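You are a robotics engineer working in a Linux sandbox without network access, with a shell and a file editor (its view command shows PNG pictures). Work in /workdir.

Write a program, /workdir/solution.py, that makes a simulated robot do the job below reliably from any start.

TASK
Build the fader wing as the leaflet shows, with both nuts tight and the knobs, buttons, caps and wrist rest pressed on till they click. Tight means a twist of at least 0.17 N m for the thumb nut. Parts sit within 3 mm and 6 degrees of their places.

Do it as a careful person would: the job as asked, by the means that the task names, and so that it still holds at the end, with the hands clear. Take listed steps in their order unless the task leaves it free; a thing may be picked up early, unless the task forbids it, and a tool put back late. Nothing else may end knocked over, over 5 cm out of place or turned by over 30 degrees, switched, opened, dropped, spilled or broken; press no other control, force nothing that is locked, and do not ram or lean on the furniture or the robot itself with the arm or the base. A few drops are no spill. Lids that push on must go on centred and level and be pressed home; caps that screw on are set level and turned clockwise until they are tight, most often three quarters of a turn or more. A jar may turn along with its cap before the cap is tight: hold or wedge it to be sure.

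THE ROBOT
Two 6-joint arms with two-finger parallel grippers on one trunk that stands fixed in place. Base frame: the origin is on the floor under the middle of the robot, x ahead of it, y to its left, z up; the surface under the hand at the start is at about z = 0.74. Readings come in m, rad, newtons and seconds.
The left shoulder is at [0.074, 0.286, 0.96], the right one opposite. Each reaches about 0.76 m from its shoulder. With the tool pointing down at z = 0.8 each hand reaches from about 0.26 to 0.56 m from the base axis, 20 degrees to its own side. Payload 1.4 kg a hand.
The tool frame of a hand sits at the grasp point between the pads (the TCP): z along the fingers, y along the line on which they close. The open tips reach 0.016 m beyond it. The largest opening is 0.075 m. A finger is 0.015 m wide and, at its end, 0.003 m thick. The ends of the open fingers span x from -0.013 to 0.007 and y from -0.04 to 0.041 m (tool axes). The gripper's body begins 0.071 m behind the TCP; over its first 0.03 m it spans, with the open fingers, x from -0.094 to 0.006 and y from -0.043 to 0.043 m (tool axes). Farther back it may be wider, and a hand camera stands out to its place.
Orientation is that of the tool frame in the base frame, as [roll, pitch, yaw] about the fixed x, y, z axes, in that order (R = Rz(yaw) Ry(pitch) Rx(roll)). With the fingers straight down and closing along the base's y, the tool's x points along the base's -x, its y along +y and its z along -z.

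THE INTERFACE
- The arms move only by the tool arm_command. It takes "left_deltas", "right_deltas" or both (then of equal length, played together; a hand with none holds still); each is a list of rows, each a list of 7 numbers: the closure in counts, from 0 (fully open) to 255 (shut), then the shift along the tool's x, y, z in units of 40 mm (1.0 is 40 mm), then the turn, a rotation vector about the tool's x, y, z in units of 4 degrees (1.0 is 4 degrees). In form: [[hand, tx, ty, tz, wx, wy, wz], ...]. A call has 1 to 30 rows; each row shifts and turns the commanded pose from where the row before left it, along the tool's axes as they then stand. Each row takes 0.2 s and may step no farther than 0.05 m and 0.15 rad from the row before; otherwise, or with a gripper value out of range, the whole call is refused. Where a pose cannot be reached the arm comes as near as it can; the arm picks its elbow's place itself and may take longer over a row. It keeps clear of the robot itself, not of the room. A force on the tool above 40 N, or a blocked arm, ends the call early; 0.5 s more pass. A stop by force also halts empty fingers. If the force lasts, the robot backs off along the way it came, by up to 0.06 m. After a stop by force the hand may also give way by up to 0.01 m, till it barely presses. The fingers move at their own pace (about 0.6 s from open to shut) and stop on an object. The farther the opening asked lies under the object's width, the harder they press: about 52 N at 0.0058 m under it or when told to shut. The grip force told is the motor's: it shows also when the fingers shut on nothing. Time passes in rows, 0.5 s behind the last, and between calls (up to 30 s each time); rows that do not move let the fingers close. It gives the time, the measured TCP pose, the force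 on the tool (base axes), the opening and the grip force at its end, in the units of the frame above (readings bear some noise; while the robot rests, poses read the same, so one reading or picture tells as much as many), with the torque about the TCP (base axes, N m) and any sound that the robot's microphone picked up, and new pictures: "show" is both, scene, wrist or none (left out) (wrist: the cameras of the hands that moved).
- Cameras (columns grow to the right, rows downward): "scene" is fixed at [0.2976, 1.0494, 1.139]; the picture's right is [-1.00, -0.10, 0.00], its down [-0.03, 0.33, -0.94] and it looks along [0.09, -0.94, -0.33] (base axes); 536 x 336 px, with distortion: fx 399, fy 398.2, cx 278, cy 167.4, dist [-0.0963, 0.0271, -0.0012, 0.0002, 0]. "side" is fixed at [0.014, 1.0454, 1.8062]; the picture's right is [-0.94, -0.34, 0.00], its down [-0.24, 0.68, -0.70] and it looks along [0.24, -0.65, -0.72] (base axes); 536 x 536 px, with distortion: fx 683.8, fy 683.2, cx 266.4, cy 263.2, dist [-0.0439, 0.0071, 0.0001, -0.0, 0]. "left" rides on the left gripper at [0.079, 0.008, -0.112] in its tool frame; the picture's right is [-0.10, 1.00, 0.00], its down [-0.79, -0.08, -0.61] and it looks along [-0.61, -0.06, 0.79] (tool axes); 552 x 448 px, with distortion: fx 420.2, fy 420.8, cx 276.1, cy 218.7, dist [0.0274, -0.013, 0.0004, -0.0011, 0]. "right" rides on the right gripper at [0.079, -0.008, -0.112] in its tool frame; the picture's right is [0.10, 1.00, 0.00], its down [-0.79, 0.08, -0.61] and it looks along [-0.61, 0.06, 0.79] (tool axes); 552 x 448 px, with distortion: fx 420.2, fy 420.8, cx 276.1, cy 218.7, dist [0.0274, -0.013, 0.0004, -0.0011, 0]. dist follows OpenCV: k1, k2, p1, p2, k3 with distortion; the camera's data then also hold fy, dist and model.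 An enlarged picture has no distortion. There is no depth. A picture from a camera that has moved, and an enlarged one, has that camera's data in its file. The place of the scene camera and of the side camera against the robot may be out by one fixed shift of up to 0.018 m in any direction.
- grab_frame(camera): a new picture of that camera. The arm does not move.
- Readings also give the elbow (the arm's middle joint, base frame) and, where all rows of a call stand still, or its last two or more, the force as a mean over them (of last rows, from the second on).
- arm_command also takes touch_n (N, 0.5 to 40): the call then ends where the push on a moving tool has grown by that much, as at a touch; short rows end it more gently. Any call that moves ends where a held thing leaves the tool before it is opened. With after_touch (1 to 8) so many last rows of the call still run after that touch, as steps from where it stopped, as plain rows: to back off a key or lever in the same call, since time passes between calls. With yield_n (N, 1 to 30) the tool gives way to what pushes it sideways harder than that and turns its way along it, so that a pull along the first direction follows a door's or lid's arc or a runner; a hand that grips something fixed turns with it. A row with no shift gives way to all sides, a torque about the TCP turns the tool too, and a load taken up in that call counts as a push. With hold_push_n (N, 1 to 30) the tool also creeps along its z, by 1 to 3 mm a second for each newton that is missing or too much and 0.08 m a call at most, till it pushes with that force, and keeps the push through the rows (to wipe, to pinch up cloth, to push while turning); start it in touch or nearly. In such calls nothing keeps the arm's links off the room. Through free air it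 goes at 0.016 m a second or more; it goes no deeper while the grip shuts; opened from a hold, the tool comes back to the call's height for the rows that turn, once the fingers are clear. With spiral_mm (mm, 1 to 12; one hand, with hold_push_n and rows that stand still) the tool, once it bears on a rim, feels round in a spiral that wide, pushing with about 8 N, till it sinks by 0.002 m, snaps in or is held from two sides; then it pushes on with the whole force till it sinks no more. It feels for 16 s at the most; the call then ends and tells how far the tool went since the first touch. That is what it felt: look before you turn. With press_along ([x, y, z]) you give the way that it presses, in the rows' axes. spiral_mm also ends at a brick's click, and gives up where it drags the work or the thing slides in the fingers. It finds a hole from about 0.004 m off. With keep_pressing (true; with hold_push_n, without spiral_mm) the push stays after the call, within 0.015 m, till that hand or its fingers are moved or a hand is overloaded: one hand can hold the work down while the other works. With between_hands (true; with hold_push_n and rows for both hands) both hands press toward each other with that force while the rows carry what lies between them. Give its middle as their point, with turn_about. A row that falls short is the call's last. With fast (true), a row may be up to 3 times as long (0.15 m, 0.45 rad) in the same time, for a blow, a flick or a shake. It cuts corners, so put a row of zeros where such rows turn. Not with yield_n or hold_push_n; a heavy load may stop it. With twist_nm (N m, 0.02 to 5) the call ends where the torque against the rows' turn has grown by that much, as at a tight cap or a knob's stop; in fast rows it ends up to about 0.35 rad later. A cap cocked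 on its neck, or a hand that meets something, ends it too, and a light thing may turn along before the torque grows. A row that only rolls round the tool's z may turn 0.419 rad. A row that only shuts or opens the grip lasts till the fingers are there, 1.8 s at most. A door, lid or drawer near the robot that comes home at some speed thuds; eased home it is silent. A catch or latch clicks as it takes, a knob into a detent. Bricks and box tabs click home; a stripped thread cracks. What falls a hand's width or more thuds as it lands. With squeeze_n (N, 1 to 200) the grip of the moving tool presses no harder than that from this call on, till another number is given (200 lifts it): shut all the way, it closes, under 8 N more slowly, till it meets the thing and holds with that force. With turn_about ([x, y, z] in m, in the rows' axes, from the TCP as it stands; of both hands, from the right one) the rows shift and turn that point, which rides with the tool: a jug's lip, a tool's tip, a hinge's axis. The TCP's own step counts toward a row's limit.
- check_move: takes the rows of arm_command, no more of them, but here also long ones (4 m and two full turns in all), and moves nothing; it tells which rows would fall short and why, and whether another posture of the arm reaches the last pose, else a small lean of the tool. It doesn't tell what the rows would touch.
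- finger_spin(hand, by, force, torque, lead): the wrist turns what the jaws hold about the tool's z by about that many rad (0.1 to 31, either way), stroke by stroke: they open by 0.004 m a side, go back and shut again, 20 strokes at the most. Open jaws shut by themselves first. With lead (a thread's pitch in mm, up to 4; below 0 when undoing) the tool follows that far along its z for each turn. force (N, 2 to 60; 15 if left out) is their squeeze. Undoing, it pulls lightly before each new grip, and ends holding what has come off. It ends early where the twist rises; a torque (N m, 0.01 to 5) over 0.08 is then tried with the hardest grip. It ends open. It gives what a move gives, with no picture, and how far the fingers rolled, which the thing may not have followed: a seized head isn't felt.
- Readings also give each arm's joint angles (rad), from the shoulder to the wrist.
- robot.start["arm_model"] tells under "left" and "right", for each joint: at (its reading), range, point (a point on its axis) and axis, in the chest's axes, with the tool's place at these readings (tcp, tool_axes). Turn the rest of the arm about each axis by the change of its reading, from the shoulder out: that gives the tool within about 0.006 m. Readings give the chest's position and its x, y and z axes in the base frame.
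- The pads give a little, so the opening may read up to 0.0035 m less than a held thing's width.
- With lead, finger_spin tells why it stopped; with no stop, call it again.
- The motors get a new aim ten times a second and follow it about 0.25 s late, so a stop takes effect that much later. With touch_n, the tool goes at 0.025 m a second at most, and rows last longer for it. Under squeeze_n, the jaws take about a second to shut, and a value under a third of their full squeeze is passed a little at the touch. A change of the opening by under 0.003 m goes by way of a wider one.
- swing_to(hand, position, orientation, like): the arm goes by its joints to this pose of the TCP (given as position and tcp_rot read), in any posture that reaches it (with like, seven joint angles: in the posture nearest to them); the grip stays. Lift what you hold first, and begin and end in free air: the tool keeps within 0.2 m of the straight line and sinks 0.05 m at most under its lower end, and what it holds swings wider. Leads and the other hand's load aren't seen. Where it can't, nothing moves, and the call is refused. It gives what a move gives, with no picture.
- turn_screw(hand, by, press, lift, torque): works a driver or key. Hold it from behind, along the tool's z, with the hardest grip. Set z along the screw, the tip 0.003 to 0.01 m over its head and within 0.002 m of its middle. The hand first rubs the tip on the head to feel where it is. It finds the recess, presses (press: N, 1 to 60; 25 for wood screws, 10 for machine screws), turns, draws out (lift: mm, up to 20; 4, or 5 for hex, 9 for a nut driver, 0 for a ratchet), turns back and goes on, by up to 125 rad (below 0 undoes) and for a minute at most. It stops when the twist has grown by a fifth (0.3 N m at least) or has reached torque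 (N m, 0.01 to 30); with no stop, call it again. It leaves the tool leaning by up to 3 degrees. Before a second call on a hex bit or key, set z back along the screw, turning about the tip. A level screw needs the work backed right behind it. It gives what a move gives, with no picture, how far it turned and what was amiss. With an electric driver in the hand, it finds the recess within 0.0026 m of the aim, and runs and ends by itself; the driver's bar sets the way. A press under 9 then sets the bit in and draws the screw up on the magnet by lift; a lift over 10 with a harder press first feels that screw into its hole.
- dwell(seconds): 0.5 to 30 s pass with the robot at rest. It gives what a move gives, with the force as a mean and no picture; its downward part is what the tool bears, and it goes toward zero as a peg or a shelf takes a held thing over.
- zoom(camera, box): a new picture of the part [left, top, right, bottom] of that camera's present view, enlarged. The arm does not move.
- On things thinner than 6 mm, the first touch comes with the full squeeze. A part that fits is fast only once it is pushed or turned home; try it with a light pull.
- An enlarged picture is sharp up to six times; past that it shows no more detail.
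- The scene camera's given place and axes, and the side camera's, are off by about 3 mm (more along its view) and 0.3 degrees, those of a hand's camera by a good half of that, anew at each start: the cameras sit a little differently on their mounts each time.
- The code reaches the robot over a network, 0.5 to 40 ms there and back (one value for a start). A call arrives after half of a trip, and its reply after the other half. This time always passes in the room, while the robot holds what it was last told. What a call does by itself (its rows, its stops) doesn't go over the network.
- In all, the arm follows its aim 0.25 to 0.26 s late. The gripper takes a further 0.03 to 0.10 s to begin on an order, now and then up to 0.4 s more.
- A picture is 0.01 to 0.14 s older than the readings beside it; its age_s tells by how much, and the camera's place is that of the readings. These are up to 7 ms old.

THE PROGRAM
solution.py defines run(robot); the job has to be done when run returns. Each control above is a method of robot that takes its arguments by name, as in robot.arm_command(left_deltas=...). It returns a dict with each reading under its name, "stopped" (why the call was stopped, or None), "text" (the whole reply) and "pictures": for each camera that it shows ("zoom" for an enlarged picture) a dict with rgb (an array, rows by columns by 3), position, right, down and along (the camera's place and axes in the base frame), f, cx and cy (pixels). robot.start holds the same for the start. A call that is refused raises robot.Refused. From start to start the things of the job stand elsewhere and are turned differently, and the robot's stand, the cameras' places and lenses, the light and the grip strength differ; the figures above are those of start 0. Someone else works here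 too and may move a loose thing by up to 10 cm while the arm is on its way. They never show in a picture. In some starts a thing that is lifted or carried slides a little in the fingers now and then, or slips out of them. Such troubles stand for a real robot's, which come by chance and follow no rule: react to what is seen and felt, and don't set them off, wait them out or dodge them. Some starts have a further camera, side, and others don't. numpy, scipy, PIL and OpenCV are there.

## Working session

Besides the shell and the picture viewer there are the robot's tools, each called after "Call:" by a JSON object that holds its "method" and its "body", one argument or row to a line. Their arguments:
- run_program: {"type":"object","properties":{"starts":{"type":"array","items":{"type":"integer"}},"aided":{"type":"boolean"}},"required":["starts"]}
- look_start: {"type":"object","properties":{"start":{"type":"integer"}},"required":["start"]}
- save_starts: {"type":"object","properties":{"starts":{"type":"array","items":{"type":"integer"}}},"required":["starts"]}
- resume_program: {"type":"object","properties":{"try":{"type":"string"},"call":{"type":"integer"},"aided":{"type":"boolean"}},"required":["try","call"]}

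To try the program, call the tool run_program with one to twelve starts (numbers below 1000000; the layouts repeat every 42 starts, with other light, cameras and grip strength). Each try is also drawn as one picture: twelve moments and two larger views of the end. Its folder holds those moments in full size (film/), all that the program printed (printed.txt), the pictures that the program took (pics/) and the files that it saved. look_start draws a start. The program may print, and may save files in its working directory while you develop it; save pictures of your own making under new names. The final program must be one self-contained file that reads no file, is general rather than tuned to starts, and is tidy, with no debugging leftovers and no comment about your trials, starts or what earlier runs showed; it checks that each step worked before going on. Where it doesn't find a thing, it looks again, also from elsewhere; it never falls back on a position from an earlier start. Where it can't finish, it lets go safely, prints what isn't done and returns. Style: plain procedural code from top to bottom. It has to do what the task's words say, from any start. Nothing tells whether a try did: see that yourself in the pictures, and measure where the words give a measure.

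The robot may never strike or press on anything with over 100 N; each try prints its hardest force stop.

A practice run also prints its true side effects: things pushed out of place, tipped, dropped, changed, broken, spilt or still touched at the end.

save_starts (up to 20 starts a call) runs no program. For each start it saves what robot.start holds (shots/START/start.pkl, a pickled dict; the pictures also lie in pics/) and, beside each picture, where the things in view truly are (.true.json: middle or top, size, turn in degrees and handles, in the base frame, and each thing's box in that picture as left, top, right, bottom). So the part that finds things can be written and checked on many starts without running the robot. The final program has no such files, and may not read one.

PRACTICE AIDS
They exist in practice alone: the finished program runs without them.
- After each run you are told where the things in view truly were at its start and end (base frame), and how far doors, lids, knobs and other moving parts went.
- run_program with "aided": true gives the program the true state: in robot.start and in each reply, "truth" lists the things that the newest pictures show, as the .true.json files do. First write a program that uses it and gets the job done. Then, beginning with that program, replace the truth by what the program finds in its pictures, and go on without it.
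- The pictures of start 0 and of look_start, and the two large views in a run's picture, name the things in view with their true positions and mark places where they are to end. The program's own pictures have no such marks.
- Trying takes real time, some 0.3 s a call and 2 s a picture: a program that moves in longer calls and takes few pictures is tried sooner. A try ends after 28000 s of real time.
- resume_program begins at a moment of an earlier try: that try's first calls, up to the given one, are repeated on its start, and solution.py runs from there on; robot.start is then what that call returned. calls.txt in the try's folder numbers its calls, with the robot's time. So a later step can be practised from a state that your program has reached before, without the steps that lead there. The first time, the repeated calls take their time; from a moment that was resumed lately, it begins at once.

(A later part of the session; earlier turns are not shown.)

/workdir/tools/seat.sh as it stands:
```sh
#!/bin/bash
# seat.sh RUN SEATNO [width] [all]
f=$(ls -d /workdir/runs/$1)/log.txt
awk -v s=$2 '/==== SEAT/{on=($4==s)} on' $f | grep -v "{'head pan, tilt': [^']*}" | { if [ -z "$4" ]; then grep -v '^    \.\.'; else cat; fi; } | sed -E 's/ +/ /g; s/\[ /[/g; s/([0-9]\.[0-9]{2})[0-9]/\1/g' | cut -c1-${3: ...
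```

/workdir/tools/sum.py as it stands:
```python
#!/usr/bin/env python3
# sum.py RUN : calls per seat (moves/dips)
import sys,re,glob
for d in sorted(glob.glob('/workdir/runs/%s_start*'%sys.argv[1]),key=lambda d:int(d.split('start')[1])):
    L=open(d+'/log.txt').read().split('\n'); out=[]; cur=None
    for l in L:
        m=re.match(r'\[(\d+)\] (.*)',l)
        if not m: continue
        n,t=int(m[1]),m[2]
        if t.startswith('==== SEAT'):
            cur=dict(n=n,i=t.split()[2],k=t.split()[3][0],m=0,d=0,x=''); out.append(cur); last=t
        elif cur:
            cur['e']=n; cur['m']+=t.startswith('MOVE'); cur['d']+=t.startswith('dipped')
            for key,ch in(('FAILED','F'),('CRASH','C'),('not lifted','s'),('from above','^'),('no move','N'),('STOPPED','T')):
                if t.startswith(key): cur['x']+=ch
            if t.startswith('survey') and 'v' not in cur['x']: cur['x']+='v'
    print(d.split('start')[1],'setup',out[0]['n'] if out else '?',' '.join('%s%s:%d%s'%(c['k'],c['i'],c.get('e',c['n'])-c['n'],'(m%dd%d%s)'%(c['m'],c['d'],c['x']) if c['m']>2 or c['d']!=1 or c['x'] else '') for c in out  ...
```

Call:
{"method": "run_program", "body": {
  "starts": [9,13,44,58,59,46,47,48,52,53,54,56]
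}}

```text
start 9: the program ran to its end; ended at 2600 s after 1434 calls; force stops 1, the hardest at 40 N; side effects: none; picture: runs/026_start9/film.png
truly, at the start (base frame, m): fader wing chassis middle [0.44, 0.23, 0.775], turned -90.0 degrees; face plate middle [0.474, 0.5, 0.758], turned -90.0 degrees; motor fader middle [0.525, 0.055, 0.768], turned -88.0 degrees; motor fader middle [0.525, 0.0, 0.768], turned -93.0 degrees; motor fader middle [0.525, -0.055, 0.768], turned -89.0 degrees; motor fader middle [0.525, -0.11, 0.768], turned -92.0 degrees; wrist rest middle [0.321, 0.5, 0.759], turned -90.0 degrees; fader cap middle [0.64, 0.005, 0.747], turned 20.0 degrees; mute button middle [0.249, -0.171, 0.746], turned 122.0 degrees; green knob middle [0.248, 0.145, 0.749], turned 43.0 degrees; fader cap middle [0.596, 0.154, 0.756], turned -174.0 degrees; mute button middle [0.428, -0.093, 0.755], turned -95.0 degrees; red knob middle [0.487, -0.23, 0.749], turned -167.0 degrees; fader cap middle [0.289, -0.236, 0.747], turned -42.0 degrees; mute button middle [0.331, -0.144, 0.755], turned -8.0 degrees; blue knob middle [0.267, -0.066, 0.749], turned -19.0 degrees
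truly, at the end (base frame, m): fader wing chassis middle [0.439, 0.23, 0.775], turned -90.0 degrees; face plate middle [0.454, 0.23, 0.791], turned -90.0 degrees; motor fader middle [0.41, 0.284, 0.778], turned -90.0 degrees; motor fader middle [0.409, 0.248, 0.778], turned -90.0 degrees; motor fader middle [0.41, 0.212, 0.778], turned -90.0 degrees; motor fader middle [0.41, 0.177, 0.778], turned -90.0 degrees; wrist rest middle [0.32, 0.5, 0.759], turned -90.0 degrees; fader cap middle [0.394, 0.177, 0.794], turned 89.0 degrees; mute button middle [0.502, 0.212, 0.792], turned 180.0 degrees; green knob middle [0.538, 0.212, 0.795], turned -31.0 degrees; fader cap middle [0.394, 0.212, 0.794], turned 90.0 degrees; mute button middle [0.502, 0.176, 0.792], turned -90.0 degrees; red knob middle [0.538, 0.284, 0.795], turned -179.0 degrees; fader cap middle [0.394, 0.284, 0.794], turned 90.0 degrees; mute button middle [0.502, 0.248, 0.792], turned 90.0 degrees; blue knob middle [0.538, 0.176, 0.795], turned -138.0 degrees

start 13: the program ran to its end; ended at 2605 s after 1408 calls; force stops 4, the hardest at 40 N; side effects: none; picture: runs/026_start13/film.png
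truly, at the start (base frame, m): fader wing chassis middle [0.44, 0.28, 0.775], turned -90.0 degrees; face plate middle [0.474, 0.55, 0.758], turned -90.0 degrees; motor fader middle [0.525, 0.105, 0.768], turned -88.0 degrees; motor fader middle [0.525, 0.05, 0.768], turned -93.0 degrees; motor fader middle [0.479, -0.102, 0.768], turned -83.0 degrees; motor fader middle [0.554, -0.059, 0.768], turned -83.0 degrees; wrist rest middle [0.321, 0.55, 0.759], turned -90.0 degrees; fader cap middle [0.675, 0.02, 0.747], turned 77.0 degrees; mute button middle [0.479, -0.163, 0.746], turned -163.0 degrees; green knob middle [0.261, 0.14, 0.749], turned 110.0 degrees; fader cap middle [0.25, -0.08, 0.747], turned 51.0 degrees; mute button middle [0.26, -0.027, 0.746], turned 174.0 degrees; red knob middle [0.405, -0.195, 0.749], turned -149.0 degrees; fader cap middle [0.365, -0.201, 0.747], turned -113.0 degrees; mute button middle [0.263, 0.056, 0.746], turned -133.0 degrees; blue knob middle [0.271, 0.272, 0.749], turned -113.0 degrees
truly, at the end (base frame, m): fader wing chassis middle [0.44, 0.28, 0.775], turned -90.0 degrees; face plate middle [0.455, 0.281, 0.791], turned -90.0 degrees; motor fader middle [0.41, 0.335, 0.778], turned -90.0 degrees; motor fader middle [0.41, 0.298, 0.778], turned -90.0 degrees; motor fader middle [0.41, 0.263, 0.778], turned -90.0 degrees; motor fader middle [0.409, 0.227, 0.778], turned -90.0 degrees; wrist rest middle [0.329, 0.28, 0.78], turned 90.0 degrees; fader cap middle [0.393, 0.227, 0.794], turned 90.0 degrees; mute button middle [0.503, 0.262, 0.792], turned 180.0 degrees; green knob middle [0.539, 0.262, 0.795], turned 3.0 degrees; fader cap middle [0.394, 0.298, 0.794], turned 90.0 degrees; mute button middle [0.503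, 0.298, 0.792], turned 90.0 degrees; red knob middle [0.539, 0.334, 0.795], turned -177.0 degrees; fader cap middle [0.394, 0.263, 0.794], turned 90.0 degrees; mute button middle [0.503, 0.226, 0.792], turned 90.0 degrees; blue knob middle [0.539, 0.226, 0.795], turned -134.0 degrees

start 44: the program ran to its end; ended at 2592 s after 1398 calls; force stops 1, the hardest at 40 N; side effects: none; picture: runs/026_start44/film.png
truly, at the start (base frame, m): fader wing chassis middle [0.39, 0.18, 0.775], turned -90.0 degrees; face plate middle [0.424, 0.45, 0.758], turned -90.0 degrees; motor fader middle [0.475, 0.005, 0.768], turned -88.0 degrees; motor fader middle [0.579, -0.121, 0.748], turned 175.0 degrees; motor fader middle [0.475, -0.105, 0.768], turned -89.0 degrees; motor fader middle [0.26, -0.268, 0.763], turned -13.0 degrees; wrist rest middle [0.271, 0.45, 0.759], turned -90.0 degrees; fader cap middle [0.201, -0.067, 0.747], turned -60.0 degrees; mute button middle [0.214, -0.154, 0.746], turned 139.0 degrees; green knob middle [0.199, 0.156, 0.749], turned -146.0 degrees; fader cap middle [0.392, -0.267, 0.747], turned 75.0 degrees; mute button middle [0.2, 0.034, 0.746], turned -74.0 degrees; red knob middle [0.466, -0.149, 0.758], turned 105.0 degrees; fader cap middle [0.472, -0.272, 0.747], turned -123.0 degrees; mute button middle [0.272, -0.182, 0.755], turned -177.0 degrees; blue knob middle [0.206, -0.115, 0.749], turned 149.0 degrees
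truly, at the end (base frame, m): fader wing chassis middle [0.39, 0.18, 0.775], turned -90.0 degrees; face plate middle [0.404, 0.181, 0.791], turned -90.0 degrees; motor fader middle [0.36, 0.234, 0.778], turned -90.0 degrees; motor fader middle [0.36, 0.126, 0.778], turned -90.0 degrees; motor fader middle [0.36, 0.198, 0.778], turned -90.0 degrees; motor fader middle [0.36, 0.162, 0.778], turned -90.0 degrees; wrist rest middle [0.271, 0.45, 0.759], turned -90.0 degrees; fader cap middle [0.344, 0.234, 0.794], turned -91.0 degrees; mute button middle [0.453, 0.126, 0.792], turned 179.0 degrees; green knob middle [0.489, 0.162, 0.795], turned 139.0 degrees; fader cap middle [0.344, 0.198, 0.794], turned -91.0 degrees; mute button middle [0.453, 0.162, 0.792], turned -90.0 degrees; red knob middle [0.489, 0.234, 0.795], turned 104.0 degrees; fader cap middle [0.344, 0.162, 0.794], turned 90.0 degrees; mute button middle [0.453, 0.234, 0.792], turned -91.0 degrees; blue knob middle [0.489, 0.126, 0.795], turned 23.0 degrees

start 58: the program ran to its end; ended at 2479 s after 1348 calls; force stops 1, the hardest at 40 N; side effects: none; picture: runs/026_start58/film.png
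truly, at the start (base frame, m): fader wing chassis middle [0.44, 0.13, 0.775], turned -90.0 degrees; face plate middle [0.474, 0.4, 0.758], turned -90.0 degrees; motor fader middle [0.525, -0.045, 0.768], turned -88.0 degrees; motor fader middle [0.525, -0.1, 0.768], turned -93.0 degrees; motor fader middle [0.637, -0.152, 0.759], turned -9.0 degrees; motor fader middle [0.555, -0.294, 0.765], turned 16.0 degrees; wrist rest middle [0.321, 0.4, 0.759], turned -90.0 degrees; fader cap middle [0.466, -0.233, 0.756], turned 41.0 degrees; mute button middle [0.254, -0.08, 0.746], turned -172.0 degrees; green knob middle [0.29, 0.226, 0.758], turned -115.0 degrees; fader cap middle [0.425, -0.1, 0.756], turned -86.0 degrees; mute button middle [0.273, -0.337, 0.746], turned 77.0 degrees; red knob middle [0.29, 0.123, 0.758], turned 20.0 degrees; fader cap middle [0.263, -0.224, 0.747], turned 87.0 degrees; mute button middle [0.269, 0.056, 0.75], turned 11.0 degrees; blue knob middle [0.374, -0.334, 0.749], turned -65.0 degrees
truly, at the end (base frame, m): fader wing chassis middle [0.44, 0.13, 0.775], turned -90.0 degrees; face plate middle [0.454, 0.13, 0.791], turned -90.0 degrees; motor fader middle [0.41, 0.149, 0.778], turned -90.0 degrees; motor fader middle [0.409, 0.185, 0.778], turned -90.0 degrees; motor fader middle [0.409, 0.077, 0.778], turned -90.0 degrees; motor fader middle [0.409, 0.112, 0.778], turned -90.0 degrees; wrist rest middle [0.321, 0.4, 0.759], turned -90.0 degrees; fader cap middle [0.466, -0.233, 0.756], turned 41.0 degrees; mute button middle [0.503, 0.184, 0.792], turned -90.0 degrees; green knob middle [0.539, 0.112, 0.795], turned 164.0 degrees; fader cap middle [0.393, 0.185, 0.794], turned -90.0 degrees; mute button middle [0.503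, 0.112, 0.792], turned -180.0 degrees; red knob middle [0.539, 0.184, 0.795], turned 123.0 degrees; fader cap middle [0.263, -0.224, 0.747], turned 87.0 degrees; mute button middle [0.503, 0.076, 0.792], turned 89.0 degrees; blue knob middle [0.539, 0.076, 0.795], turned 9.0 degrees

start 59: the program ran to its end; ended at 2965 s after 1757 calls; force stops 0; side effects: none; picture: runs/026_start59/film.png
truly, at the start (base frame, m): fader wing chassis middle [0.39, 0.23, 0.775], turned -90.0 degrees; face plate middle [0.425, 0.5, 0.758], turned -90.0 degrees; motor fader middle [0.475, 0.055, 0.768], turned -88.0 degrees; motor fader middle [0.475, 0.0, 0.768], turned -93.0 degrees; motor fader middle [0.475, -0.055, 0.768], turned -89.0 degrees; motor fader middle [0.432, -0.231, 0.759], turned -16.0 degrees; wrist rest middle [0.221, 0.506, 0.757], turned -99.0 degrees; fader cap middle [0.223, 0.046, 0.753], turned -72.0 degrees; mute button middle [0.212, -0.003, 0.746], turned 91.0 degrees; green knob middle [0.216, -0.043, 0.749], turned -29.0 degrees; fader cap middle [0.434, -0.132, 0.756], turned 133.0 degrees; mute button middle [0.544, 0.204, 0.755], turned 124.0 degrees; red knob middle [0.202, 0.24, 0.749], turned -154.0 degrees; fader cap middle [0.279, -0.225, 0.747], turned -121.0 degrees; mute button middle [0.605, -0.078, 0.746], turned 135.0 degrees; blue knob middle [0.295, -0.159, 0.758], turned 119.0 degrees
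truly, at the end (base frame, m): fader wing chassis middle [0.39, 0.23, 0.775], turned -90.0 degrees; face plate middle [0.404, 0.229, 0.791], turned -90.0 degrees; motor fader middle [0.359, 0.284, 0.778], turned -90.0 degrees; motor fader middle [0.359, 0.248, 0.778], turned -90.0 degrees; motor fader middle [0.36, 0.212, 0.778], turned -90.0 degrees; motor fader middle [0.36, 0.176, 0.778], turned -90.0 degrees; wrist rest middle [0.22, 0.506, 0.757], turned -99.0 degrees; fader cap middle [0.222, 0.046, 0.753], turned -74.0 degrees; mute button middle [0.453, 0.284, 0.792], turned 90.0 degrees; green knob middle [0.216, -0.043, 0.749], turned -29.0 degrees; fader cap middle [0.434, -0.132, 0.756], turned 133.0 degrees; mute button middle [0.544, 0.204, 0.755], turned 124.0 degrees; red knob middle [0.202, 0.24, 0.749], turned -154.0 degrees; fader cap middle [0.279, -0.225, 0.747], turned -121.0 degrees; mute button middle [0.605, -0.078, 0.746], turned 135.0 degrees; blue knob middle [0.295, -0.159, 0.758], turned 119.0 degrees

start 46: the program ran to its end; ended at 2646 s after 1416 calls; force stops 1, the hardest at 40 N; side effects: none; picture: runs/026_start46/film.png
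truly, at the start (base frame, m): fader wing chassis middle [0.44, 0.18, 0.775], turned -90.0 degrees; face plate middle [0.474, 0.45, 0.758], turned -90.0 degrees; motor fader middle [0.525, 0.005, 0.768], turned -88.0 degrees; motor fader middle [0.525, -0.05, 0.768], turned -93.0 degrees; motor fader middle [0.525, -0.105, 0.768], turned -89.0 degrees; motor fader middle [0.4, -0.276, 0.759], turned 96.0 degrees; wrist rest middle [0.321, 0.45, 0.759], turned -90.0 degrees; fader cap middle [0.346, -0.157, 0.756], turned -11.0 degrees; mute button middle [0.638, -0.089, 0.746], turned -33.0 degrees; green knob middle [0.26, 0.321, 0.748], turned -103.0 degrees; fader cap middle [0.341, -0.194, 0.756], turned 70.0 degrees; mute button middle [0.248, -0.224, 0.746], turned 42.0 degrees; red knob middle [0.261, 0.105, 0.749], turned -65.0 degrees; fader cap middle [0.448, -0.235, 0.747], turned 106.0 degrees; mute button middle [0.387, -0.171, 0.755], turned -66.0 degrees; blue knob middle [0.251, -0.145, 0.749], turned 12.0 degrees
truly, at the end (base frame, m): fader wing chassis middle [0.44, 0.18, 0.775], turned -90.0 degrees; face plate middle [0.454, 0.181, 0.791], turned -90.0 degrees; motor fader middle [0.409, 0.235, 0.778], turned -90.0 degrees; motor fader middle [0.41, 0.163, 0.778], turned -90.0 degrees; motor fader middle [0.41, 0.199, 0.778], turned -90.0 degrees; motor fader middle [0.41, 0.127, 0.778], turned -90.0 degrees; wrist rest middle [0.329, 0.18, 0.78], turned 90.0 degrees; fader cap middle [0.393, 0.235, 0.794], turned 90.0 degrees; mute button middle [0.503, 0.126, 0.792], turned 90.0 degrees; green knob middle [0.539, 0.162, 0.795], turned -121.0 degrees; fader cap middle [0.394, 0.199, 0.794], turned -90.0 degrees; mute button middle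 [0.503, 0.198, 0.792], turned -1.0 degrees; red knob middle [0.539, 0.234, 0.795], turned 25.0 degrees; fader cap middle [0.394, 0.127, 0.794], turned -90.0 degrees; mute button middle [0.503, 0.234, 0.792], turned 0.0 degrees; blue knob middle [0.539, 0.126, 0.795], turned 87.0 degrees

start 47: the program ran to its end; ended at 2935 s after 1819 calls; force stops 0; side effects: none; picture: runs/026_start47/film.png
truly, at the start (base frame, m): fader wing chassis middle [0.44, 0.28, 0.775], turned -90.0 degrees; face plate middle [0.474, 0.55, 0.758], turned -90.0 degrees; motor fader middle [0.525, 0.105, 0.768], turned -88.0 degrees; motor fader middle [0.525, 0.05, 0.768], turned -93.0 degrees; motor fader middle [0.362, -0.069, 0.768], turned -112.0 degrees; motor fader middle [0.257, -0.098, 0.759], turned 9.0 degrees; wrist rest middle [0.291, 0.596, 0.759], turned 91.0 degrees; fader cap middle [0.612, 0.02, 0.747], turned -166.0 degrees; mute button middle [0.373, 0.105, 0.755], turned -84.0 degrees; green knob middle [0.492, -0.171, 0.749], turned -75.0 degrees; fader cap middle [0.363, -0.177, 0.747], turned 90.0 degrees; mute button middle [0.251, 0.263, 0.746], turned 155.0 degrees; red knob middle [0.588, -0.036, 0.758], turned 123.0 degrees; fader cap middle [0.488, -0.05, 0.756], turned 174.0 degrees; mute button middle [0.525, -0.086, 0.755], turned 9.0 degrees; blue knob middle [0.371, -0.138, 0.748], turned -175.0 degrees
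truly, at the end (base frame, m): fader wing chassis middle [0.44, 0.28, 0.775], turned -90.0 degrees; face plate middle [0.454, 0.281, 0.791], turned -90.0 degrees; motor fader middle [0.41, 0.298, 0.778], turned -90.0 degrees; motor fader middle [0.409, 0.262, 0.778], turned -90.0 degrees; motor fader middle [0.41, 0.334, 0.778], turned -90.0 degrees; motor fader middle [0.41, 0.226, 0.778], turned -90.0 degrees; wrist rest middle [0.291, 0.596, 0.759], turned 91.0 degrees; fader cap middle [0.612, 0.02, 0.747], turned -166.0 degrees; mute button middle [0.373, 0.105, 0.755], turned -84.0 degrees; green knob middle [0.492, -0.171, 0.749], turned -75.0 degrees; fader cap middle [0.363, -0.177, 0.747], turned 90.0 degrees; mute button middle [0.251, 0.263, 0.746], turned 155.0 degrees; red knob middle [0.588, -0.036, 0.758], turned 123.0 degrees; fader cap middle [0.488, -0.05, 0.756], turned 174.0 degrees; mute button middle [0.525, -0.086, 0.755], turned 9.0 degrees; blue knob middle [0.371, -0.138, 0.748], turned -175.0 degrees
failed nut

start 48: the program ran to its end; ended at 2475 s after 1352 calls; force stops 0; side effects: none; picture: runs/026_start48/film.png
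truly, at the start (base frame, m): fader wing chassis middle [0.44, 0.28, 0.775], turned -90.0 degrees; face plate middle [0.475, 0.55, 0.758], turned -90.0 degrees; motor fader middle [0.525, 0.105, 0.768], turned -88.0 degrees; motor fader middle [0.525, 0.05, 0.768], turned -93.0 degrees; motor fader middle [0.525, -0.142, 0.764], turned 54.0 degrees; motor fader middle [0.525, -0.06, 0.768], turned -92.0 degrees; wrist rest middle [0.264, 0.576, 0.755], turned -88.0 degrees; fader cap middle [0.269, 0.068, 0.747], turned -2.0 degrees; mute button middle [0.262, 0.137, 0.746], turned -170.0 degrees; green knob middle [0.318, -0.098, 0.758], turned -176.0 degrees; fader cap middle [0.27, -0.089, 0.752], turned -121.0 degrees; mute button middle [0.688, -0.014, 0.746], turned 120.0 degrees; red knob middle [0.586, -0.003, 0.758], turned -92.0 degrees; fader cap middle [0.406, -0.161, 0.747], turned -96.0 degrees; mute button middle [0.268, 0.285, 0.748], turned 115.0 degrees; blue knob middle [0.271, -0.177, 0.749], turned -97.0 degrees
truly, at the end (base frame, m): fader wing chassis middle [0.44, 0.28, 0.775], turned -90.0 degrees; face plate middle [0.455, 0.28, 0.791], turned -90.0 degrees; motor fader middle [0.41, 0.334, 0.778], turned -90.0 degrees; motor fader middle [0.41, 0.298, 0.778], turned -90.0 degrees; motor fader middle [0.41, 0.226, 0.778], turned -90.0 degrees; motor fader middle [0.41, 0.262, 0.778], turned -90.0 degrees; wrist rest middle [0.329, 0.28, 0.78], turned 90.0 degrees; fader cap middle [0.394, 0.262, 0.794], turned -90.0 degrees; mute button middle [0.503, 0.298, 0.792], turned -90.0 degrees; green knob middle [0.539, 0.262, 0.795], turned -111.0 degrees; fader cap middle [0.394, 0.226, 0.794], turned -90.0 degrees; mute button middle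 [0.503, 0.226, 0.792], turned 89.0 degrees; red knob middle [0.539, 0.334, 0.795], turned -43.0 degrees; fader cap middle [0.394, 0.298, 0.794], turned 90.0 degrees; mute button middle [0.503, 0.262, 0.792], turned 90.0 degrees; blue knob middle [0.539, 0.226, 0.795], turned -20.0 degrees

start 52: the program ran to its end; ended at 2564 s after 1400 calls; force stops 0; side effects: none; picture: runs/026_start52/film.png
truly, at the start (base frame, m): fader wing chassis middle [0.39, 0.18, 0.775], turned -90.0 degrees; face plate middle [0.424, 0.45, 0.758], turned -90.0 degrees; motor fader middle [0.475, 0.005, 0.768], turned -88.0 degrees; motor fader middle [0.475, -0.05, 0.768], turned -93.0 degrees; motor fader middle [0.475, -0.105, 0.768], turned -89.0 degrees; motor fader middle [0.546, -0.162, 0.768], turned -76.0 degrees; wrist rest middle [0.241, 0.463, 0.759], turned 104.0 degrees; fader cap middle [0.263, -0.2, 0.756], turned 163.0 degrees; mute button middle [0.216, 0.23, 0.746], turned 31.0 degrees; green knob middle [0.237, -0.155, 0.758], turned -18.0 degrees; fader cap middle [0.299, -0.255, 0.747], turned 143.0 degrees; mute button middle [0.435, -0.279, 0.746], turned -82.0 degrees; red knob middle [0.212, 0.039, 0.748], turned 90.0 degrees; fader cap middle [0.207, -0.031, 0.747], turned -2.0 degrees; mute button middle [0.526, -0.232, 0.748], turned 83.0 degrees; blue knob middle [0.335, -0.186, 0.758], turned 65.0 degrees
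truly, at the end (base frame, m): fader wing chassis middle [0.39, 0.18, 0.775], turned -90.0 degrees; face plate middle [0.404, 0.18, 0.791], turned -90.0 degrees; motor fader middle [0.359, 0.234, 0.778], turned -90.0 degrees; motor fader middle [0.36, 0.198, 0.778], turned -90.0 degrees; motor fader middle [0.36, 0.162, 0.778], turned -90.0 degrees; motor fader middle [0.36, 0.126, 0.778], turned -90.0 degrees; wrist rest middle [0.279, 0.18, 0.78], turned -90.0 degrees; fader cap middle [0.343, 0.234, 0.794], turned -90.0 degrees; mute button middle [0.453, 0.126, 0.792], turned 0.0 degrees; green knob middle [0.489, 0.162, 0.795], turned 44.0 degrees; fader cap middle [0.344, 0.162, 0.794], turned 90.0 degrees; mute button middle [0.453, 0.234, 0.792], turned 0.0 degrees; red knob middle [0.489, 0.234, 0.795], turned -35.0 degrees; fader cap middle [0.344, 0.198, 0.794], turned -90.0 degrees; mute button middle [0.453, 0.162, 0.792], turned -90.0 degrees; blue knob middle [0.489, 0.126, 0.795], turned 108.0 degrees

start 53: the program ran to its end; ended at 2766 s after 1494 calls; force stops 4, the hardest at 40 N; side effects: none; picture: runs/026_start53/film.png
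truly, at the start (base frame, m): fader wing chassis middle [0.44, 0.18, 0.775], turned -90.0 degrees; face plate middle [0.475, 0.45, 0.758], turned -90.0 degrees; motor fader middle [0.525, 0.005, 0.768], turned -88.0 degrees; motor fader middle [0.525, -0.05, 0.768], turned -93.0 degrees; motor fader middle [0.525, -0.105, 0.768], turned -89.0 degrees; motor fader middle [0.622, -0.173, 0.765], turned -104.0 degrees; wrist rest middle [0.321, 0.45, 0.759], turned -90.0 degrees; fader cap middle [0.509, -0.199, 0.756], turned -2.0 degrees; mute button middle [0.523, -0.288, 0.746], turned -54.0 degrees; green knob middle [0.462, -0.252, 0.749], turned 15.0 degrees; fader cap middle [0.262, -0.031, 0.746], turned 134.0 degrees; mute button middle [0.348, -0.299, 0.746], turned 128.0 degrees; red knob middle [0.423, -0.239, 0.748], turned 175.0 degrees; fader cap middle [0.253, -0.214, 0.747], turned 83.0 degrees; mute button middle [0.618, -0.116, 0.748], turned 58.0 degrees; blue knob middle [0.584, -0.24, 0.748], turned -2.0 degrees
truly, at the end (base frame, m): fader wing chassis middle [0.44, 0.18, 0.775], turned -90.0 degrees; face plate middle [0.454, 0.181, 0.791], turned -90.0 degrees; motor fader middle [0.41, 0.234, 0.778], turned -90.0 degrees; motor fader middle [0.41, 0.198, 0.778], turned -90.0 degrees; motor fader middle [0.409, 0.162, 0.778], turned -90.0 degrees; motor fader middle [0.41, 0.126, 0.778], turned -90.0 degrees; wrist rest middle [0.321, 0.45, 0.759], turned -90.0 degrees; fader cap middle [0.393, 0.162, 0.794], turned 90.0 degrees; mute button middle [0.503, 0.198, 0.792], turned -90.0 degrees; green knob middle [0.539, 0.162, 0.795], turned 104.0 degrees; fader cap middle [0.262, -0.031, 0.746], turned 134.0 degrees; mute button middle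 [0.503, 0.234, 0.792], turned 90.0 degrees; red knob middle [0.539, 0.234, 0.795], turned 22.0 degrees; fader cap middle [0.394, 0.198, 0.794], turned 90.0 degrees; mute button middle [0.503, 0.126, 0.792], turned 0.0 degrees; blue knob middle [0.539, 0.126, 0.795], turned -123.0 degrees

start 54: the program ran to its end; ended at 2486 s after 1333 calls; force stops 3, the hardest at 40 N; side effects: none; picture: runs/026_start54/film.png
truly, at the start (base frame, m): fader wing chassis middle [0.39, 0.13, 0.775], turned -90.0 degrees; face plate middle [0.424, 0.4, 0.758], turned -90.0 degrees; motor fader middle [0.475, -0.045, 0.768], turned -88.0 degrees; motor fader middle [0.475, -0.1, 0.768], turned -93.0 degrees; motor fader middle [0.475, -0.155, 0.768], turned -89.0 degrees; motor fader middle [0.491, -0.306, 0.764], turned -173.0 degrees; wrist rest middle [0.271, 0.4, 0.759], turned -90.0 degrees; fader cap middle [0.21, -0.018, 0.746], turned 5.0 degrees; mute button middle [0.2, 0.03, 0.746], turned 142.0 degrees; green knob middle [0.208, 0.195, 0.749], turned -39.0 degrees; fader cap middle [0.221, -0.258, 0.752], turned 91.0 degrees; mute button middle [0.223, -0.322, 0.746], turned -143.0 degrees; red knob middle [0.214, 0.121, 0.749], turned 74.0 degrees; fader cap middle [0.376, -0.348, 0.747], turned 25.0 degrees; mute button middle [0.387, -0.248, 0.755], turned 12.0 degrees; blue knob middle [0.446, -0.295, 0.749], turned -77.0 degrees
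truly, at the end (base frame, m): fader wing chassis middle [0.39, 0.13, 0.775], turned -90.0 degrees; face plate middle [0.405, 0.13, 0.791], turned -90.0 degrees; motor fader middle [0.36, 0.184, 0.778], turned -90.0 degrees; motor fader middle [0.36, 0.148, 0.778], turned -90.0 degrees; motor fader middle [0.36, 0.112, 0.778], turned -90.0 degrees; motor fader middle [0.36, 0.076, 0.778], turned -90.0 degrees; wrist rest middle [0.271, 0.4, 0.759], turned -90.0 degrees; fader cap middle [0.21, -0.018, 0.746], turned 5.0 degrees; mute button middle [0.453, 0.184, 0.792], turned -180.0 degrees; green knob middle [0.489, 0.112, 0.795], turned -138.0 degrees; fader cap middle [0.344, 0.148, 0.794], turned 90.0 degrees; mute button middle [0.453, 0.076, 0.792], turned -90.0 degrees; red knob middle [0.489, 0.184, 0.795], turned -14.0 degrees; fader cap middle [0.344, 0.184, 0.794], turned 90.0 degrees; mute button middle [0.453, 0.148, 0.792], turned 90.0 degrees; blue knob middle [0.489, 0.076, 0.795], turned -35.0 degrees

start 56: the program ran to its end; ended at 2558 s after 1422 calls; force stops 2, the hardest at 40 N; side effects: none; picture: runs/026_start56/film.png
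truly, at the start (base frame, m): fader wing chassis middle [0.44, 0.18, 0.775], turned -90.0 degrees; face plate middle [0.474, 0.45, 0.758], turned -90.0 degrees; motor fader middle [0.525, 0.005, 0.768], turned -88.0 degrees; motor fader middle [0.525, -0.05, 0.768], turned -93.0 degrees; motor fader middle [0.525, -0.105, 0.768], turned -89.0 degrees; motor fader middle [0.525, -0.16, 0.768], turned -92.0 degrees; wrist rest middle [0.257, 0.522, 0.753], turned 91.0 degrees; fader cap middle [0.609, -0.081, 0.752], turned -108.0 degrees; mute button middle [0.255, 0.012, 0.746], turned 157.0 degrees; green knob middle [0.405, -0.269, 0.749], turned -97.0 degrees; fader cap middle [0.425, -0.05, 0.756], turned -86.0 degrees; mute button middle [0.637, -0.132, 0.746], turned -107.0 degrees; red knob middle [0.244, 0.078, 0.749], turned -5.0 degrees; fader cap middle [0.426, -0.201, 0.756], turned 79.0 degrees; mute button middle [0.47, -0.245, 0.746], turned 55.0 degrees; blue knob middle [0.569, -0.278, 0.749], turned -82.0 degrees
truly, at the end (base frame, m): fader wing chassis middle [0.44, 0.18, 0.775], turned -90.0 degrees; face plate middle [0.455, 0.18, 0.791], turned -90.0 degrees; motor fader middle [0.409, 0.234, 0.778], turned -90.0 degrees; motor fader middle [0.41, 0.126, 0.778], turned -90.0 degrees; motor fader middle [0.41, 0.198, 0.778], turned -90.0 degrees; motor fader middle [0.41, 0.162, 0.778], turned -90.0 degrees; wrist rest middle [0.329, 0.18, 0.78], turned 90.0 degrees; fader cap middle [0.394, 0.126, 0.794], turned -90.0 degrees; mute button middle [0.503, 0.234, 0.792], turned -90.0 degrees; green knob middle [0.539, 0.162, 0.795], turned -27.0 degrees; fader cap middle [0.393, 0.234, 0.794], turned -90.0 degrees; mute button middle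 [0.503, 0.126, 0.792], turned 0.0 degrees; red knob middle [0.539, 0.234, 0.795], turned 74.0 degrees; fader cap middle [0.394, 0.198, 0.794], turned -91.0 degrees; mute button middle [0.503, 0.162, 0.792], turned -90.0 degrees; blue knob middle [0.539, 0.126, 0.795], turned -14.0 degrees
```

```bash
cd /workdir; grep -l STOPPED runs/026_*/log.txt | tr '\n' ' '; echo; python3 tools/sum.py 026 | cut -c1-330
```

```text
runs/026_start44/log.txt runs/026_start47/log.txt runs/026_start53/log.txt runs/026_start54/log.txt runs/026_start58/log.txt runs/026_start59/log.txt runs/026_start9/log.txt 
9 setup 217 f0:33 f1:31 f2:203(m4d5v) f3:54 p4:33 n5:141 n6:135 b7:36 b8:32 b9:32 b10:34 r11:49 y12:73(m2d2) g13:56(m1d2) b14:42 c15:73(m3d1) c16:54 c17:43 c18:61 w19:0(m0d0T) | t 2592 cpu 182 wall 4331 MB 228
13 setup 219 f0:35 f1:31 f2:53 f3:53 p4:40 n5:120 n6:144 b7:27 b8:36 b9:54 b10:53 r11:53 y12:30 g13:38 b14:44 c15:26 c16:24 c17:64 c18:73(m3d1) w19:189(m2d8^) | t 2266 cpu 167 wall 3638 MB 219
44 setup 214 f0:46 f1:57 f2:56 f3:92(m3d1) p4:40 n5:140 n6:151 b7:40 b8:57(m3d1) b9:62(m4d1v) b10:64 r11:57 y12:61 g13:26 b14:33 c15:24 c16:64 c17:53 c18:59 w19:0(m0d0T) | t 2584 cpu 180 wall 4216 MB 226
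46 setup 188 f0:38 f1:69 f2:67 f3:55 p4:41 n5:114 n6:155(m2d2) b7:32 b8:57 b9:57 b10:64 r11:26 y12:61 g13:74(m3d1) b14:33 c15:45(m1d2) c16:61 c17:65 c18:50 w19:62(m1d2^) | t 2529 cpu 144 wall 4062 MB 220
47 setup 210 f0:46 f1:35 f2:61(m1d2) f3:84(m2d2) p4:34 n5:140 n6:1206(m1d0NvNNNNNF) b7:0(m0d0T) | t 2924 cpu 577 wall 4449 MB 180
48 setup 219 f0:33 f1:29 f2:63 f3:76 p4:37 n5:120 n6:133 b7:38 b8:24 b9:80(m5d1) b10:124(m3d1NvN) r11:47 y12:58 g13:32 b14:32 c15:36 c16:57 c17:35 c18:32 w19:45(m1d1^) | t 2395 cpu 176 wall 3784 MB 224
52 setup 193 f0:35 f1:38 f2:63 f3:61 p4:38 n5:140 n6:130 b7:55 b8:60 b9:66 b10:111(m5d1Nv) r11:75(m3d1) y12:55 g13:25 b14:36 c15:30 c16:26 c17:64 c18:46 w19:51(m1d1^) | t 2469 cpu 155 wall 3848 MB 230
53 setup 205 f0:65(m2d1sv) f1:32 f2:67 f3:60 p4:39 n5:139 n6:140 b7:47 b8:68 b9:64 b10:89(m3d1) r11:158(m3d1v) y12:61 g13:61 b14:66 c15:48 c16:30 c17:53 c18:0(m0d0T) | t 2758 cpu 175 wall 4278 MB 226
54 setup 189 f0:41 f1:114(m1d4) f2:69 f3:59 p4:35 n5:138 n6:143 b7:34 b8:50 b9:56 b10:100(m2d3) r11:52(m1d2) y12:59 g13:28 b14:58 c15:52 c16:54 c17:0(m0d0T) | t 2478 cpu 149 wall 4244 MB 222
56 setup 228 f0:41 f1:67 f2:71 f3:59 p4:37 n5:120 n6:146 b7:37 b8:34 b9:65(m3d1v) b10:57 r11:33 y12:35 g13:61 b14:57 c15:44 c16:59 c17:49 c18:58 w19:61(m2d1^) | t 2445 cpu 169 wall 3873 MB 228
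58 setup 224 f0:60 f1:77(m3d1) f2:66 f3:66 p4:40 n5:139 n6:155 b7:33 b8:48 b9:67 b10:61 r11:30 y12:64 g13:39 b14:52 c15:89(m1d4) c16:36 c17:0(m0d0T) | t 2471 cpu 163 wall 4205 MB 222
59 setup 215 f0:45 f1:35 f2:36 f3:53 p4:45(m2d1v) n5:694(m5d1v) n6:602(m3d1vN) b7:30 b8:0(m0d0T) | t 2958 cpu 458 wall 4244 MB 190
```

```bash
cd /workdir && grep -n "fit nut\|PARTS" runs/026_start47/log.txt | head -20 | cut -c1-150; tools/seat.sh 026_start47 6 150 | grep -v "survey " | head -40
```

```text
78:    .. [78]   fit nut 0.398 1.000 [297.4 679.5 757.5] tilt 67
105:    .. [117]   fit nut 0.306 1.000 [343.7 -78.3 759.6] tilt 65
106:    .. [118]   fit nut 0.267 1.000 [472.3  98.4 760.1] tilt 90
107:    .. [119]   fit nut 0.325 1.000 [475.9  98.6 760.1] tilt 90
109:    .. [121]   fit nut 0.351 1.000 [308.3 -63.5 759.6] tilt 66
113:    .. [126]   fit nut 0.460 1.000 [735.4  73.5 788.5] tilt 57
114:    .. [127]   fit nut 0.436 1.000 [764.3  35.2 751. ] tilt 57
132:    .. [151]   fit nut 0.177 1.000 [377.9 -95.  759.6] tilt 66
135:[155]   fit nut 0.612 1.000 [ 446.5 -104.1  757.7] tilt 0
141:    .. [161]   fit nut 0.326 1.000 [ 220.1 -270.2  751.1] tilt 89
144:    .. [165]   fit nut 0.566 1.000 [ 448.3 -104.2  757.7] tilt 0
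152:    .. [177]   fit nut 0.527 0.887 [ 618.4 -119.6  748.7] tilt 0
153:    .. [178]   fit nut 0.268 1.000 [746.6  31.7 751.1] tilt 79
157:[185]   fit nut 0.710 1.000 [ 629.2 -126.   748.7] tilt 179
158:[186]   fit nut 0.749 0.825 [ 444.7 -103.6  757.7] tilt 0
161:[190]   fit nut 0.732 1.000 [ 446.8 -102.9  757.7] tilt 0
177:[210] PARTS 20 ['yellow knob'] cpu 52.115
617:    .. [614]   fit nut 0.262 1.000 [487.3 219.1 794.9] tilt 65
618:    .. [615]   fit nut 0.257 1.000 [487.  253.6 794.9] tilt 66
619:    .. [616]   fit nut 0.162 1.000 [523.3 263.4 793. ] tilt 0
[610] ==== SEAT 6 nut t 1146.50 cpu 74.30 wall 2053.85 MB 179
[610] no move
[735] fit nut 0.62 1.00 [217.8 61.7 748.7] tilt 0
[816] fit nut 0.61 1.00 [622.3 -125.6 748.7] tilt 179
[827] fit nut 0.68 1.00 [622.5 -125.6 748.7] tilt 179
[846] fit nut 0.68 1.00 [629.9 -125.8 748.7] tilt 179
[951] fit nut 0.65 0.70 [225.5 -214.6 750.8] tilt 61
[994] fit nut 0.60 1.00 [631.6 -124. 748.7] tilt 179
[995] fit nut 0.60 1.00 [631.5 -124. 748.7] tilt 179
[1004] fit nut 0.66 0.55 [222. -231.9 751.1] tilt 90
[1005] no move
[1106] fit nut 0.61 0.92 [630.2 -125.3 748.7] tilt 179
[1110] fit nut 0.69 1.00 [630.2 -124.9 748.7] tilt 179
[1127] fit nut 0.63 1.00 [631.4 -123.6 748.7] tilt 179
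[1128] fit nut 0.61 1.00 [631.3 -123.7 748.7] tilt 179
[1129] no move
[1150] fit nut 0.60 0.88 [447.2 229.8 809.7] tilt 65
[1152] fit nut 0.61 1.00 [447.2 255.2 809.7] tilt 65
[1154] fit nut 0.79 0.83 [447.4 336.4 809.7] tilt 65
[1251] fit nut 0.66 1.00 [218.5 91.8 748.7] tilt 0
[1384] fit nut 0.71 1.00 [629.2 -125.4 748.7] tilt 179
[1384] no move
[1436] fit nut 0.63 1.00 [629. -125.9 748.7] tilt 179
[1440] fit nut 0.69 1.00 [630.9 -125.2 748.7] tilt 179
[1497] fit nut 0.67 1.00 [631.3 -124.9 748.7] tilt 179
[1497] no move
[1516] fit nut 0.61 1.00 [447.5 233.3 809.8] tilt 65
[1517] fit nut 0.62 1.00 [447.5 252.7 809.8] tilt 65
[1520] fit nut 0.70 0.91 [447.7 336.5 809.7] tilt 65
[1520] MOVE nut left board_goals 1.05 [439.9 336.5 806.2] z [-0.1 -0. -1. ]
[1523] chassis 0.85 [-0.4 -0.1 -0.6 -0.8 0.2 -2.1]
[1523] locate nut 0.52 [2.9 -1. 1.6 -0. -39.3 2.1] tilt 63 1
[1523] on chassis 0.53 [1.2 -0.9 -0.9 1.3 76.7 -0.4]
[1586] fit nut 0.65 1.00 [628.3 -125.7 748.7] tilt 179
[1590] fit nut 0.70 1.00 [630.4 -125.2 748.7] tilt 179
[1590] no move
[1665] fit nut 0.60 0.82 [319. 380.9 793.1] tilt 63
[1754] fit nut 0.60 1.00 [219.9 95.8 751.1] tilt 90
[1811] fit nut 0.63 1.00 [681.4 55.1 759.5] tilt 61
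[1816] fit nut 0.74 1.00 [623.1 -125. 748.7] tilt 179
```

```bash
cd /workdir && grep -n "fit nut\|PARTS" runs/026_start59/log.txt | head -12 | cut -c1-150; tools/seat.sh 026_start59 5 150 | grep -v "survey \|stroke\|twist" | head -40; tools/seat.sh 026_start59 6 150 | grep -v "survey \|stroke\|twist" | head -40
```

```text
73:    .. [71]   fit nut 0.457 1.000 [223.9 616.3 759.6] tilt 66
74:    .. [72]   fit nut 0.341 1.000 [180.5 420.2 750.6] tilt 66
75:    .. [73]   fit nut 0.171 1.000 [184.5 397.1 751.1] tilt 89
76:    .. [74]   fit nut 0.242 1.000 [158.8 375.5 750.6] tilt 66
77:    .. [75]   fit nut 0.394 1.000 [217.8 600.9 759.7] tilt 68
91:    .. [88]   fit nut 0.350 1.000 [224.9 593.4 760.1] tilt 85
95:    .. [92]   fit nut 0.189 1.000 [182.  394.6 750.8] tilt 61
99:    .. [97]   fit nut 0.348 1.000 [232.9 554.8 759.8] tilt 69
110:    .. [114]   fit nut 0.338 0.725 [207.4  49.8 758.2] tilt 64
124:    .. [131]   fit nut 0.357 1.000 [398.8 -56.1 759.7] tilt 62
125:    .. [132]   fit nut 0.281 1.000 [237.1 275.9 760.1] tilt 90
128:    .. [136]   fit nut 0.170 1.000 [182.1 224.3 750.6] tilt 65
[429] ==== SEAT 5 nut t 774.10 cpu 80.70 wall 1173.97 MB 185
[429] MOVE nut right board_goals 1.19 [200.6 -115.3 740.1] z [-0.1 -0.1 -1. ]
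[434] locate nut 0.46 [-1.4 1.4 8.7 0. 0. -2640.8] tilt 0 1
[435] locate nut 0.59 [-1.3 1.4 8.8 0. 0. -2827.9] tilt 0 1
[925] MOVE nut right board_goals 5.79 [582.6 -151.2 757.2] z [0.2 -0.2 -0.9]
[931] locate nut 0.64 [-2.3 -0.8 -0.3 -0. -0. 453.6] tilt 179 1
[931] sag 0.25
[938] grip 1.05 opening 40.10 width 20.50 22.00
[940] held 0.36 [1.4 0.3 0.3 -1.2 -117.8 2.2] width 20.50
[940] aside 4.14 [243.2 -7.6 766.2] tilt 179
[944] held 0.48 [1.4 0.2 0.2 18.5 -13.1 5.2] width 20.50
[947] MOVE nut right board_goals 2.40 [243.2 -7.6 766.2] z [-0.3 0.3 -0.9]
[950] locate nut 0.67 [2. -1.6 -0. -0. -0. 557.3] tilt 179 1
[950] sag 0.02
[953] locate nut 0.67 [-1.8 0.1 -0.3 -0. -0. -204.3] tilt 179 1
[953] sag 0.25
[957] grip 0.89 opening 40.10 width 20.50 22.00
[959] held 0.72 [-1.4 0.2 -1.2 -14.6 -14.4 -4.7] width 20.50
[959] aside 1.34 [344.4 -96. 762.4] tilt 98
[963] held 0.74 [0. -0. -0. 12.1 13.8 6.4] width 20.50
[976] MOVE nut left board_goals 1.42 [344.4 -96. 760.1] z [0.1 -0.8 -0.6]
[982] locate nut 0.73 [-6.6 0.3 -0.2 -0.1 -0. 7.5] tilt 90 3
[982] sag 0.21
[989] grip 0.77 opening 40.10 width 20.10 22.00
[991] held 0.64 [-1. -0. -0.2 -2.8 34.2 -0.8] width 20.10
[991] aside 0.43 [363.4 492.3 749.1] tilt 0
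[995] held 0.74 [-0.1 0.1 -0.1 -5.8 -9.7 -4.5] width 20.10
[1000] MOVE nut left seat_goals 0.00 [363.4 492.3 749.1] z [-0. 0. -1.]
[1003] locate nut 0.85 [-2.1 0.4 -1. 0.1 0.2 1640.1] tilt 0 1
[1003] sag 1.04
[1007] grip 1.26 opening 40.10 width 20.50 22.00
[1011] chassis 0.87 [-0.5 -0.8 0.4 -0.4 -0.9 -1.6]
[1012] held 0.81 [-0.1 -0.1 0.1 5.2 6.2 1. ] width 20.50
[1012] stem 0.42 [0. 0.2 0. ]
[1018] chassis 0.88 [-0.5 0. 0.5 0. -0.2 -1.4]
[1029] dipped 0 [-1.3 0.2 6. -5.8 21.8 7.1]
[1030] wiggled [1.5 0.3 2.9 -3.9 3.7 4.6] 
[1031] wiggled [1.6 0.3 0.4 -3.9 0.3 3.3] 
[1123] chassis 0.74 [0.1 0.3 -0.4 0.7 -0.9 0.9]
[1123] inspect 0.85 [0.7 0.1 1.2 6.3 23.4 -1.9]
[1123] ==== SEAT 6 nut t 1915.40 cpu 296.29 wall 2755.05 MB 185
[1146] fit nut 0.63 0.91 [388.4 288.7 809.6] tilt 64
[1427] no move
[1464] fit nut 0.69 1.00 [197.2 -112.5 751.5] tilt 0
[1537] fit nut 0.60 0.87 [205.5 -118.5 757.7] tilt 3
[1567] MOVE nut left seat_goals 0.70 [197.2 -112.5 743. ] z [-0. 0. -1.]
[1573] locate nut 0.94 [-0.7 -0.6 -3. -0. -0. 781.8] tilt 0 1
[1573] sag 0.13
[1573] MOVE nut right board_goals 1.17 [196.4 -113.1 740.1] z [-0.1 -0. -1. ]
[1579] locate nut 0.85 [5. 0.4 2.5 -0. 0. -1849.3] tilt 0 1
[1579] sag 4.00
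[1585] grip 3.34 opening 40.10 width 20.50 22.00
[1587] held 0.68 [-1.3 0.4 2.5 -4.1 -22.5 0.2] width 20.50
[1587] aside 0.05 [245.3 -8.4 749.1] tilt 0
[1590] held 0.78 [0.2 -0.1 -0.3 1.6 2.7 0.3] width 20.50
[1595] MOVE nut left seat_goals 0.00 [245.3 -8.4 749.1] z [0. 0. -1.]
[1602] locate nut 0.92 [-3.8 -0.1 -0. -0. -0. 2091.6] tilt 0 1
[1602] sag 0.00
[1607] grip 0.62 opening 40.10 width 20.50 22.00
[1611] chassis 0.81 [-0.4 0.3 0. 0.8 -1.4 -1. ]
[1612] held 0.82 [0. -0.1 -0.6 -4.1 2.4 0.7] width 20.50
[1612] stem 0.31 [0.2 0.3 -0. ]
[1618] chassis 0.80 [-0.7 0. 0.6 0.5 -0.4 0. ]
[1624] dipped 0 [-0.2 1.1 6.1 4.2 20.7 3.5]
[1625] wiggled [1.2 -1.1 1. -3.2 2.5 1.1] 
[1626] wiggled [0.9 -0.3 -2.7 -2.4 1.4 1.4] 
[1724] chassis 0.42 [1.6 1.3 -1. -0.4 -0.2 1.9]
[1725] chassis 0.83 [1.2 -0.6 0.8 1. -2.9 0.4]
[1725] inspect 0.83 [-0. -0. 0.6 -2. 0.6 -0.2]
[1725] off [0. 0. 0.7] True
```

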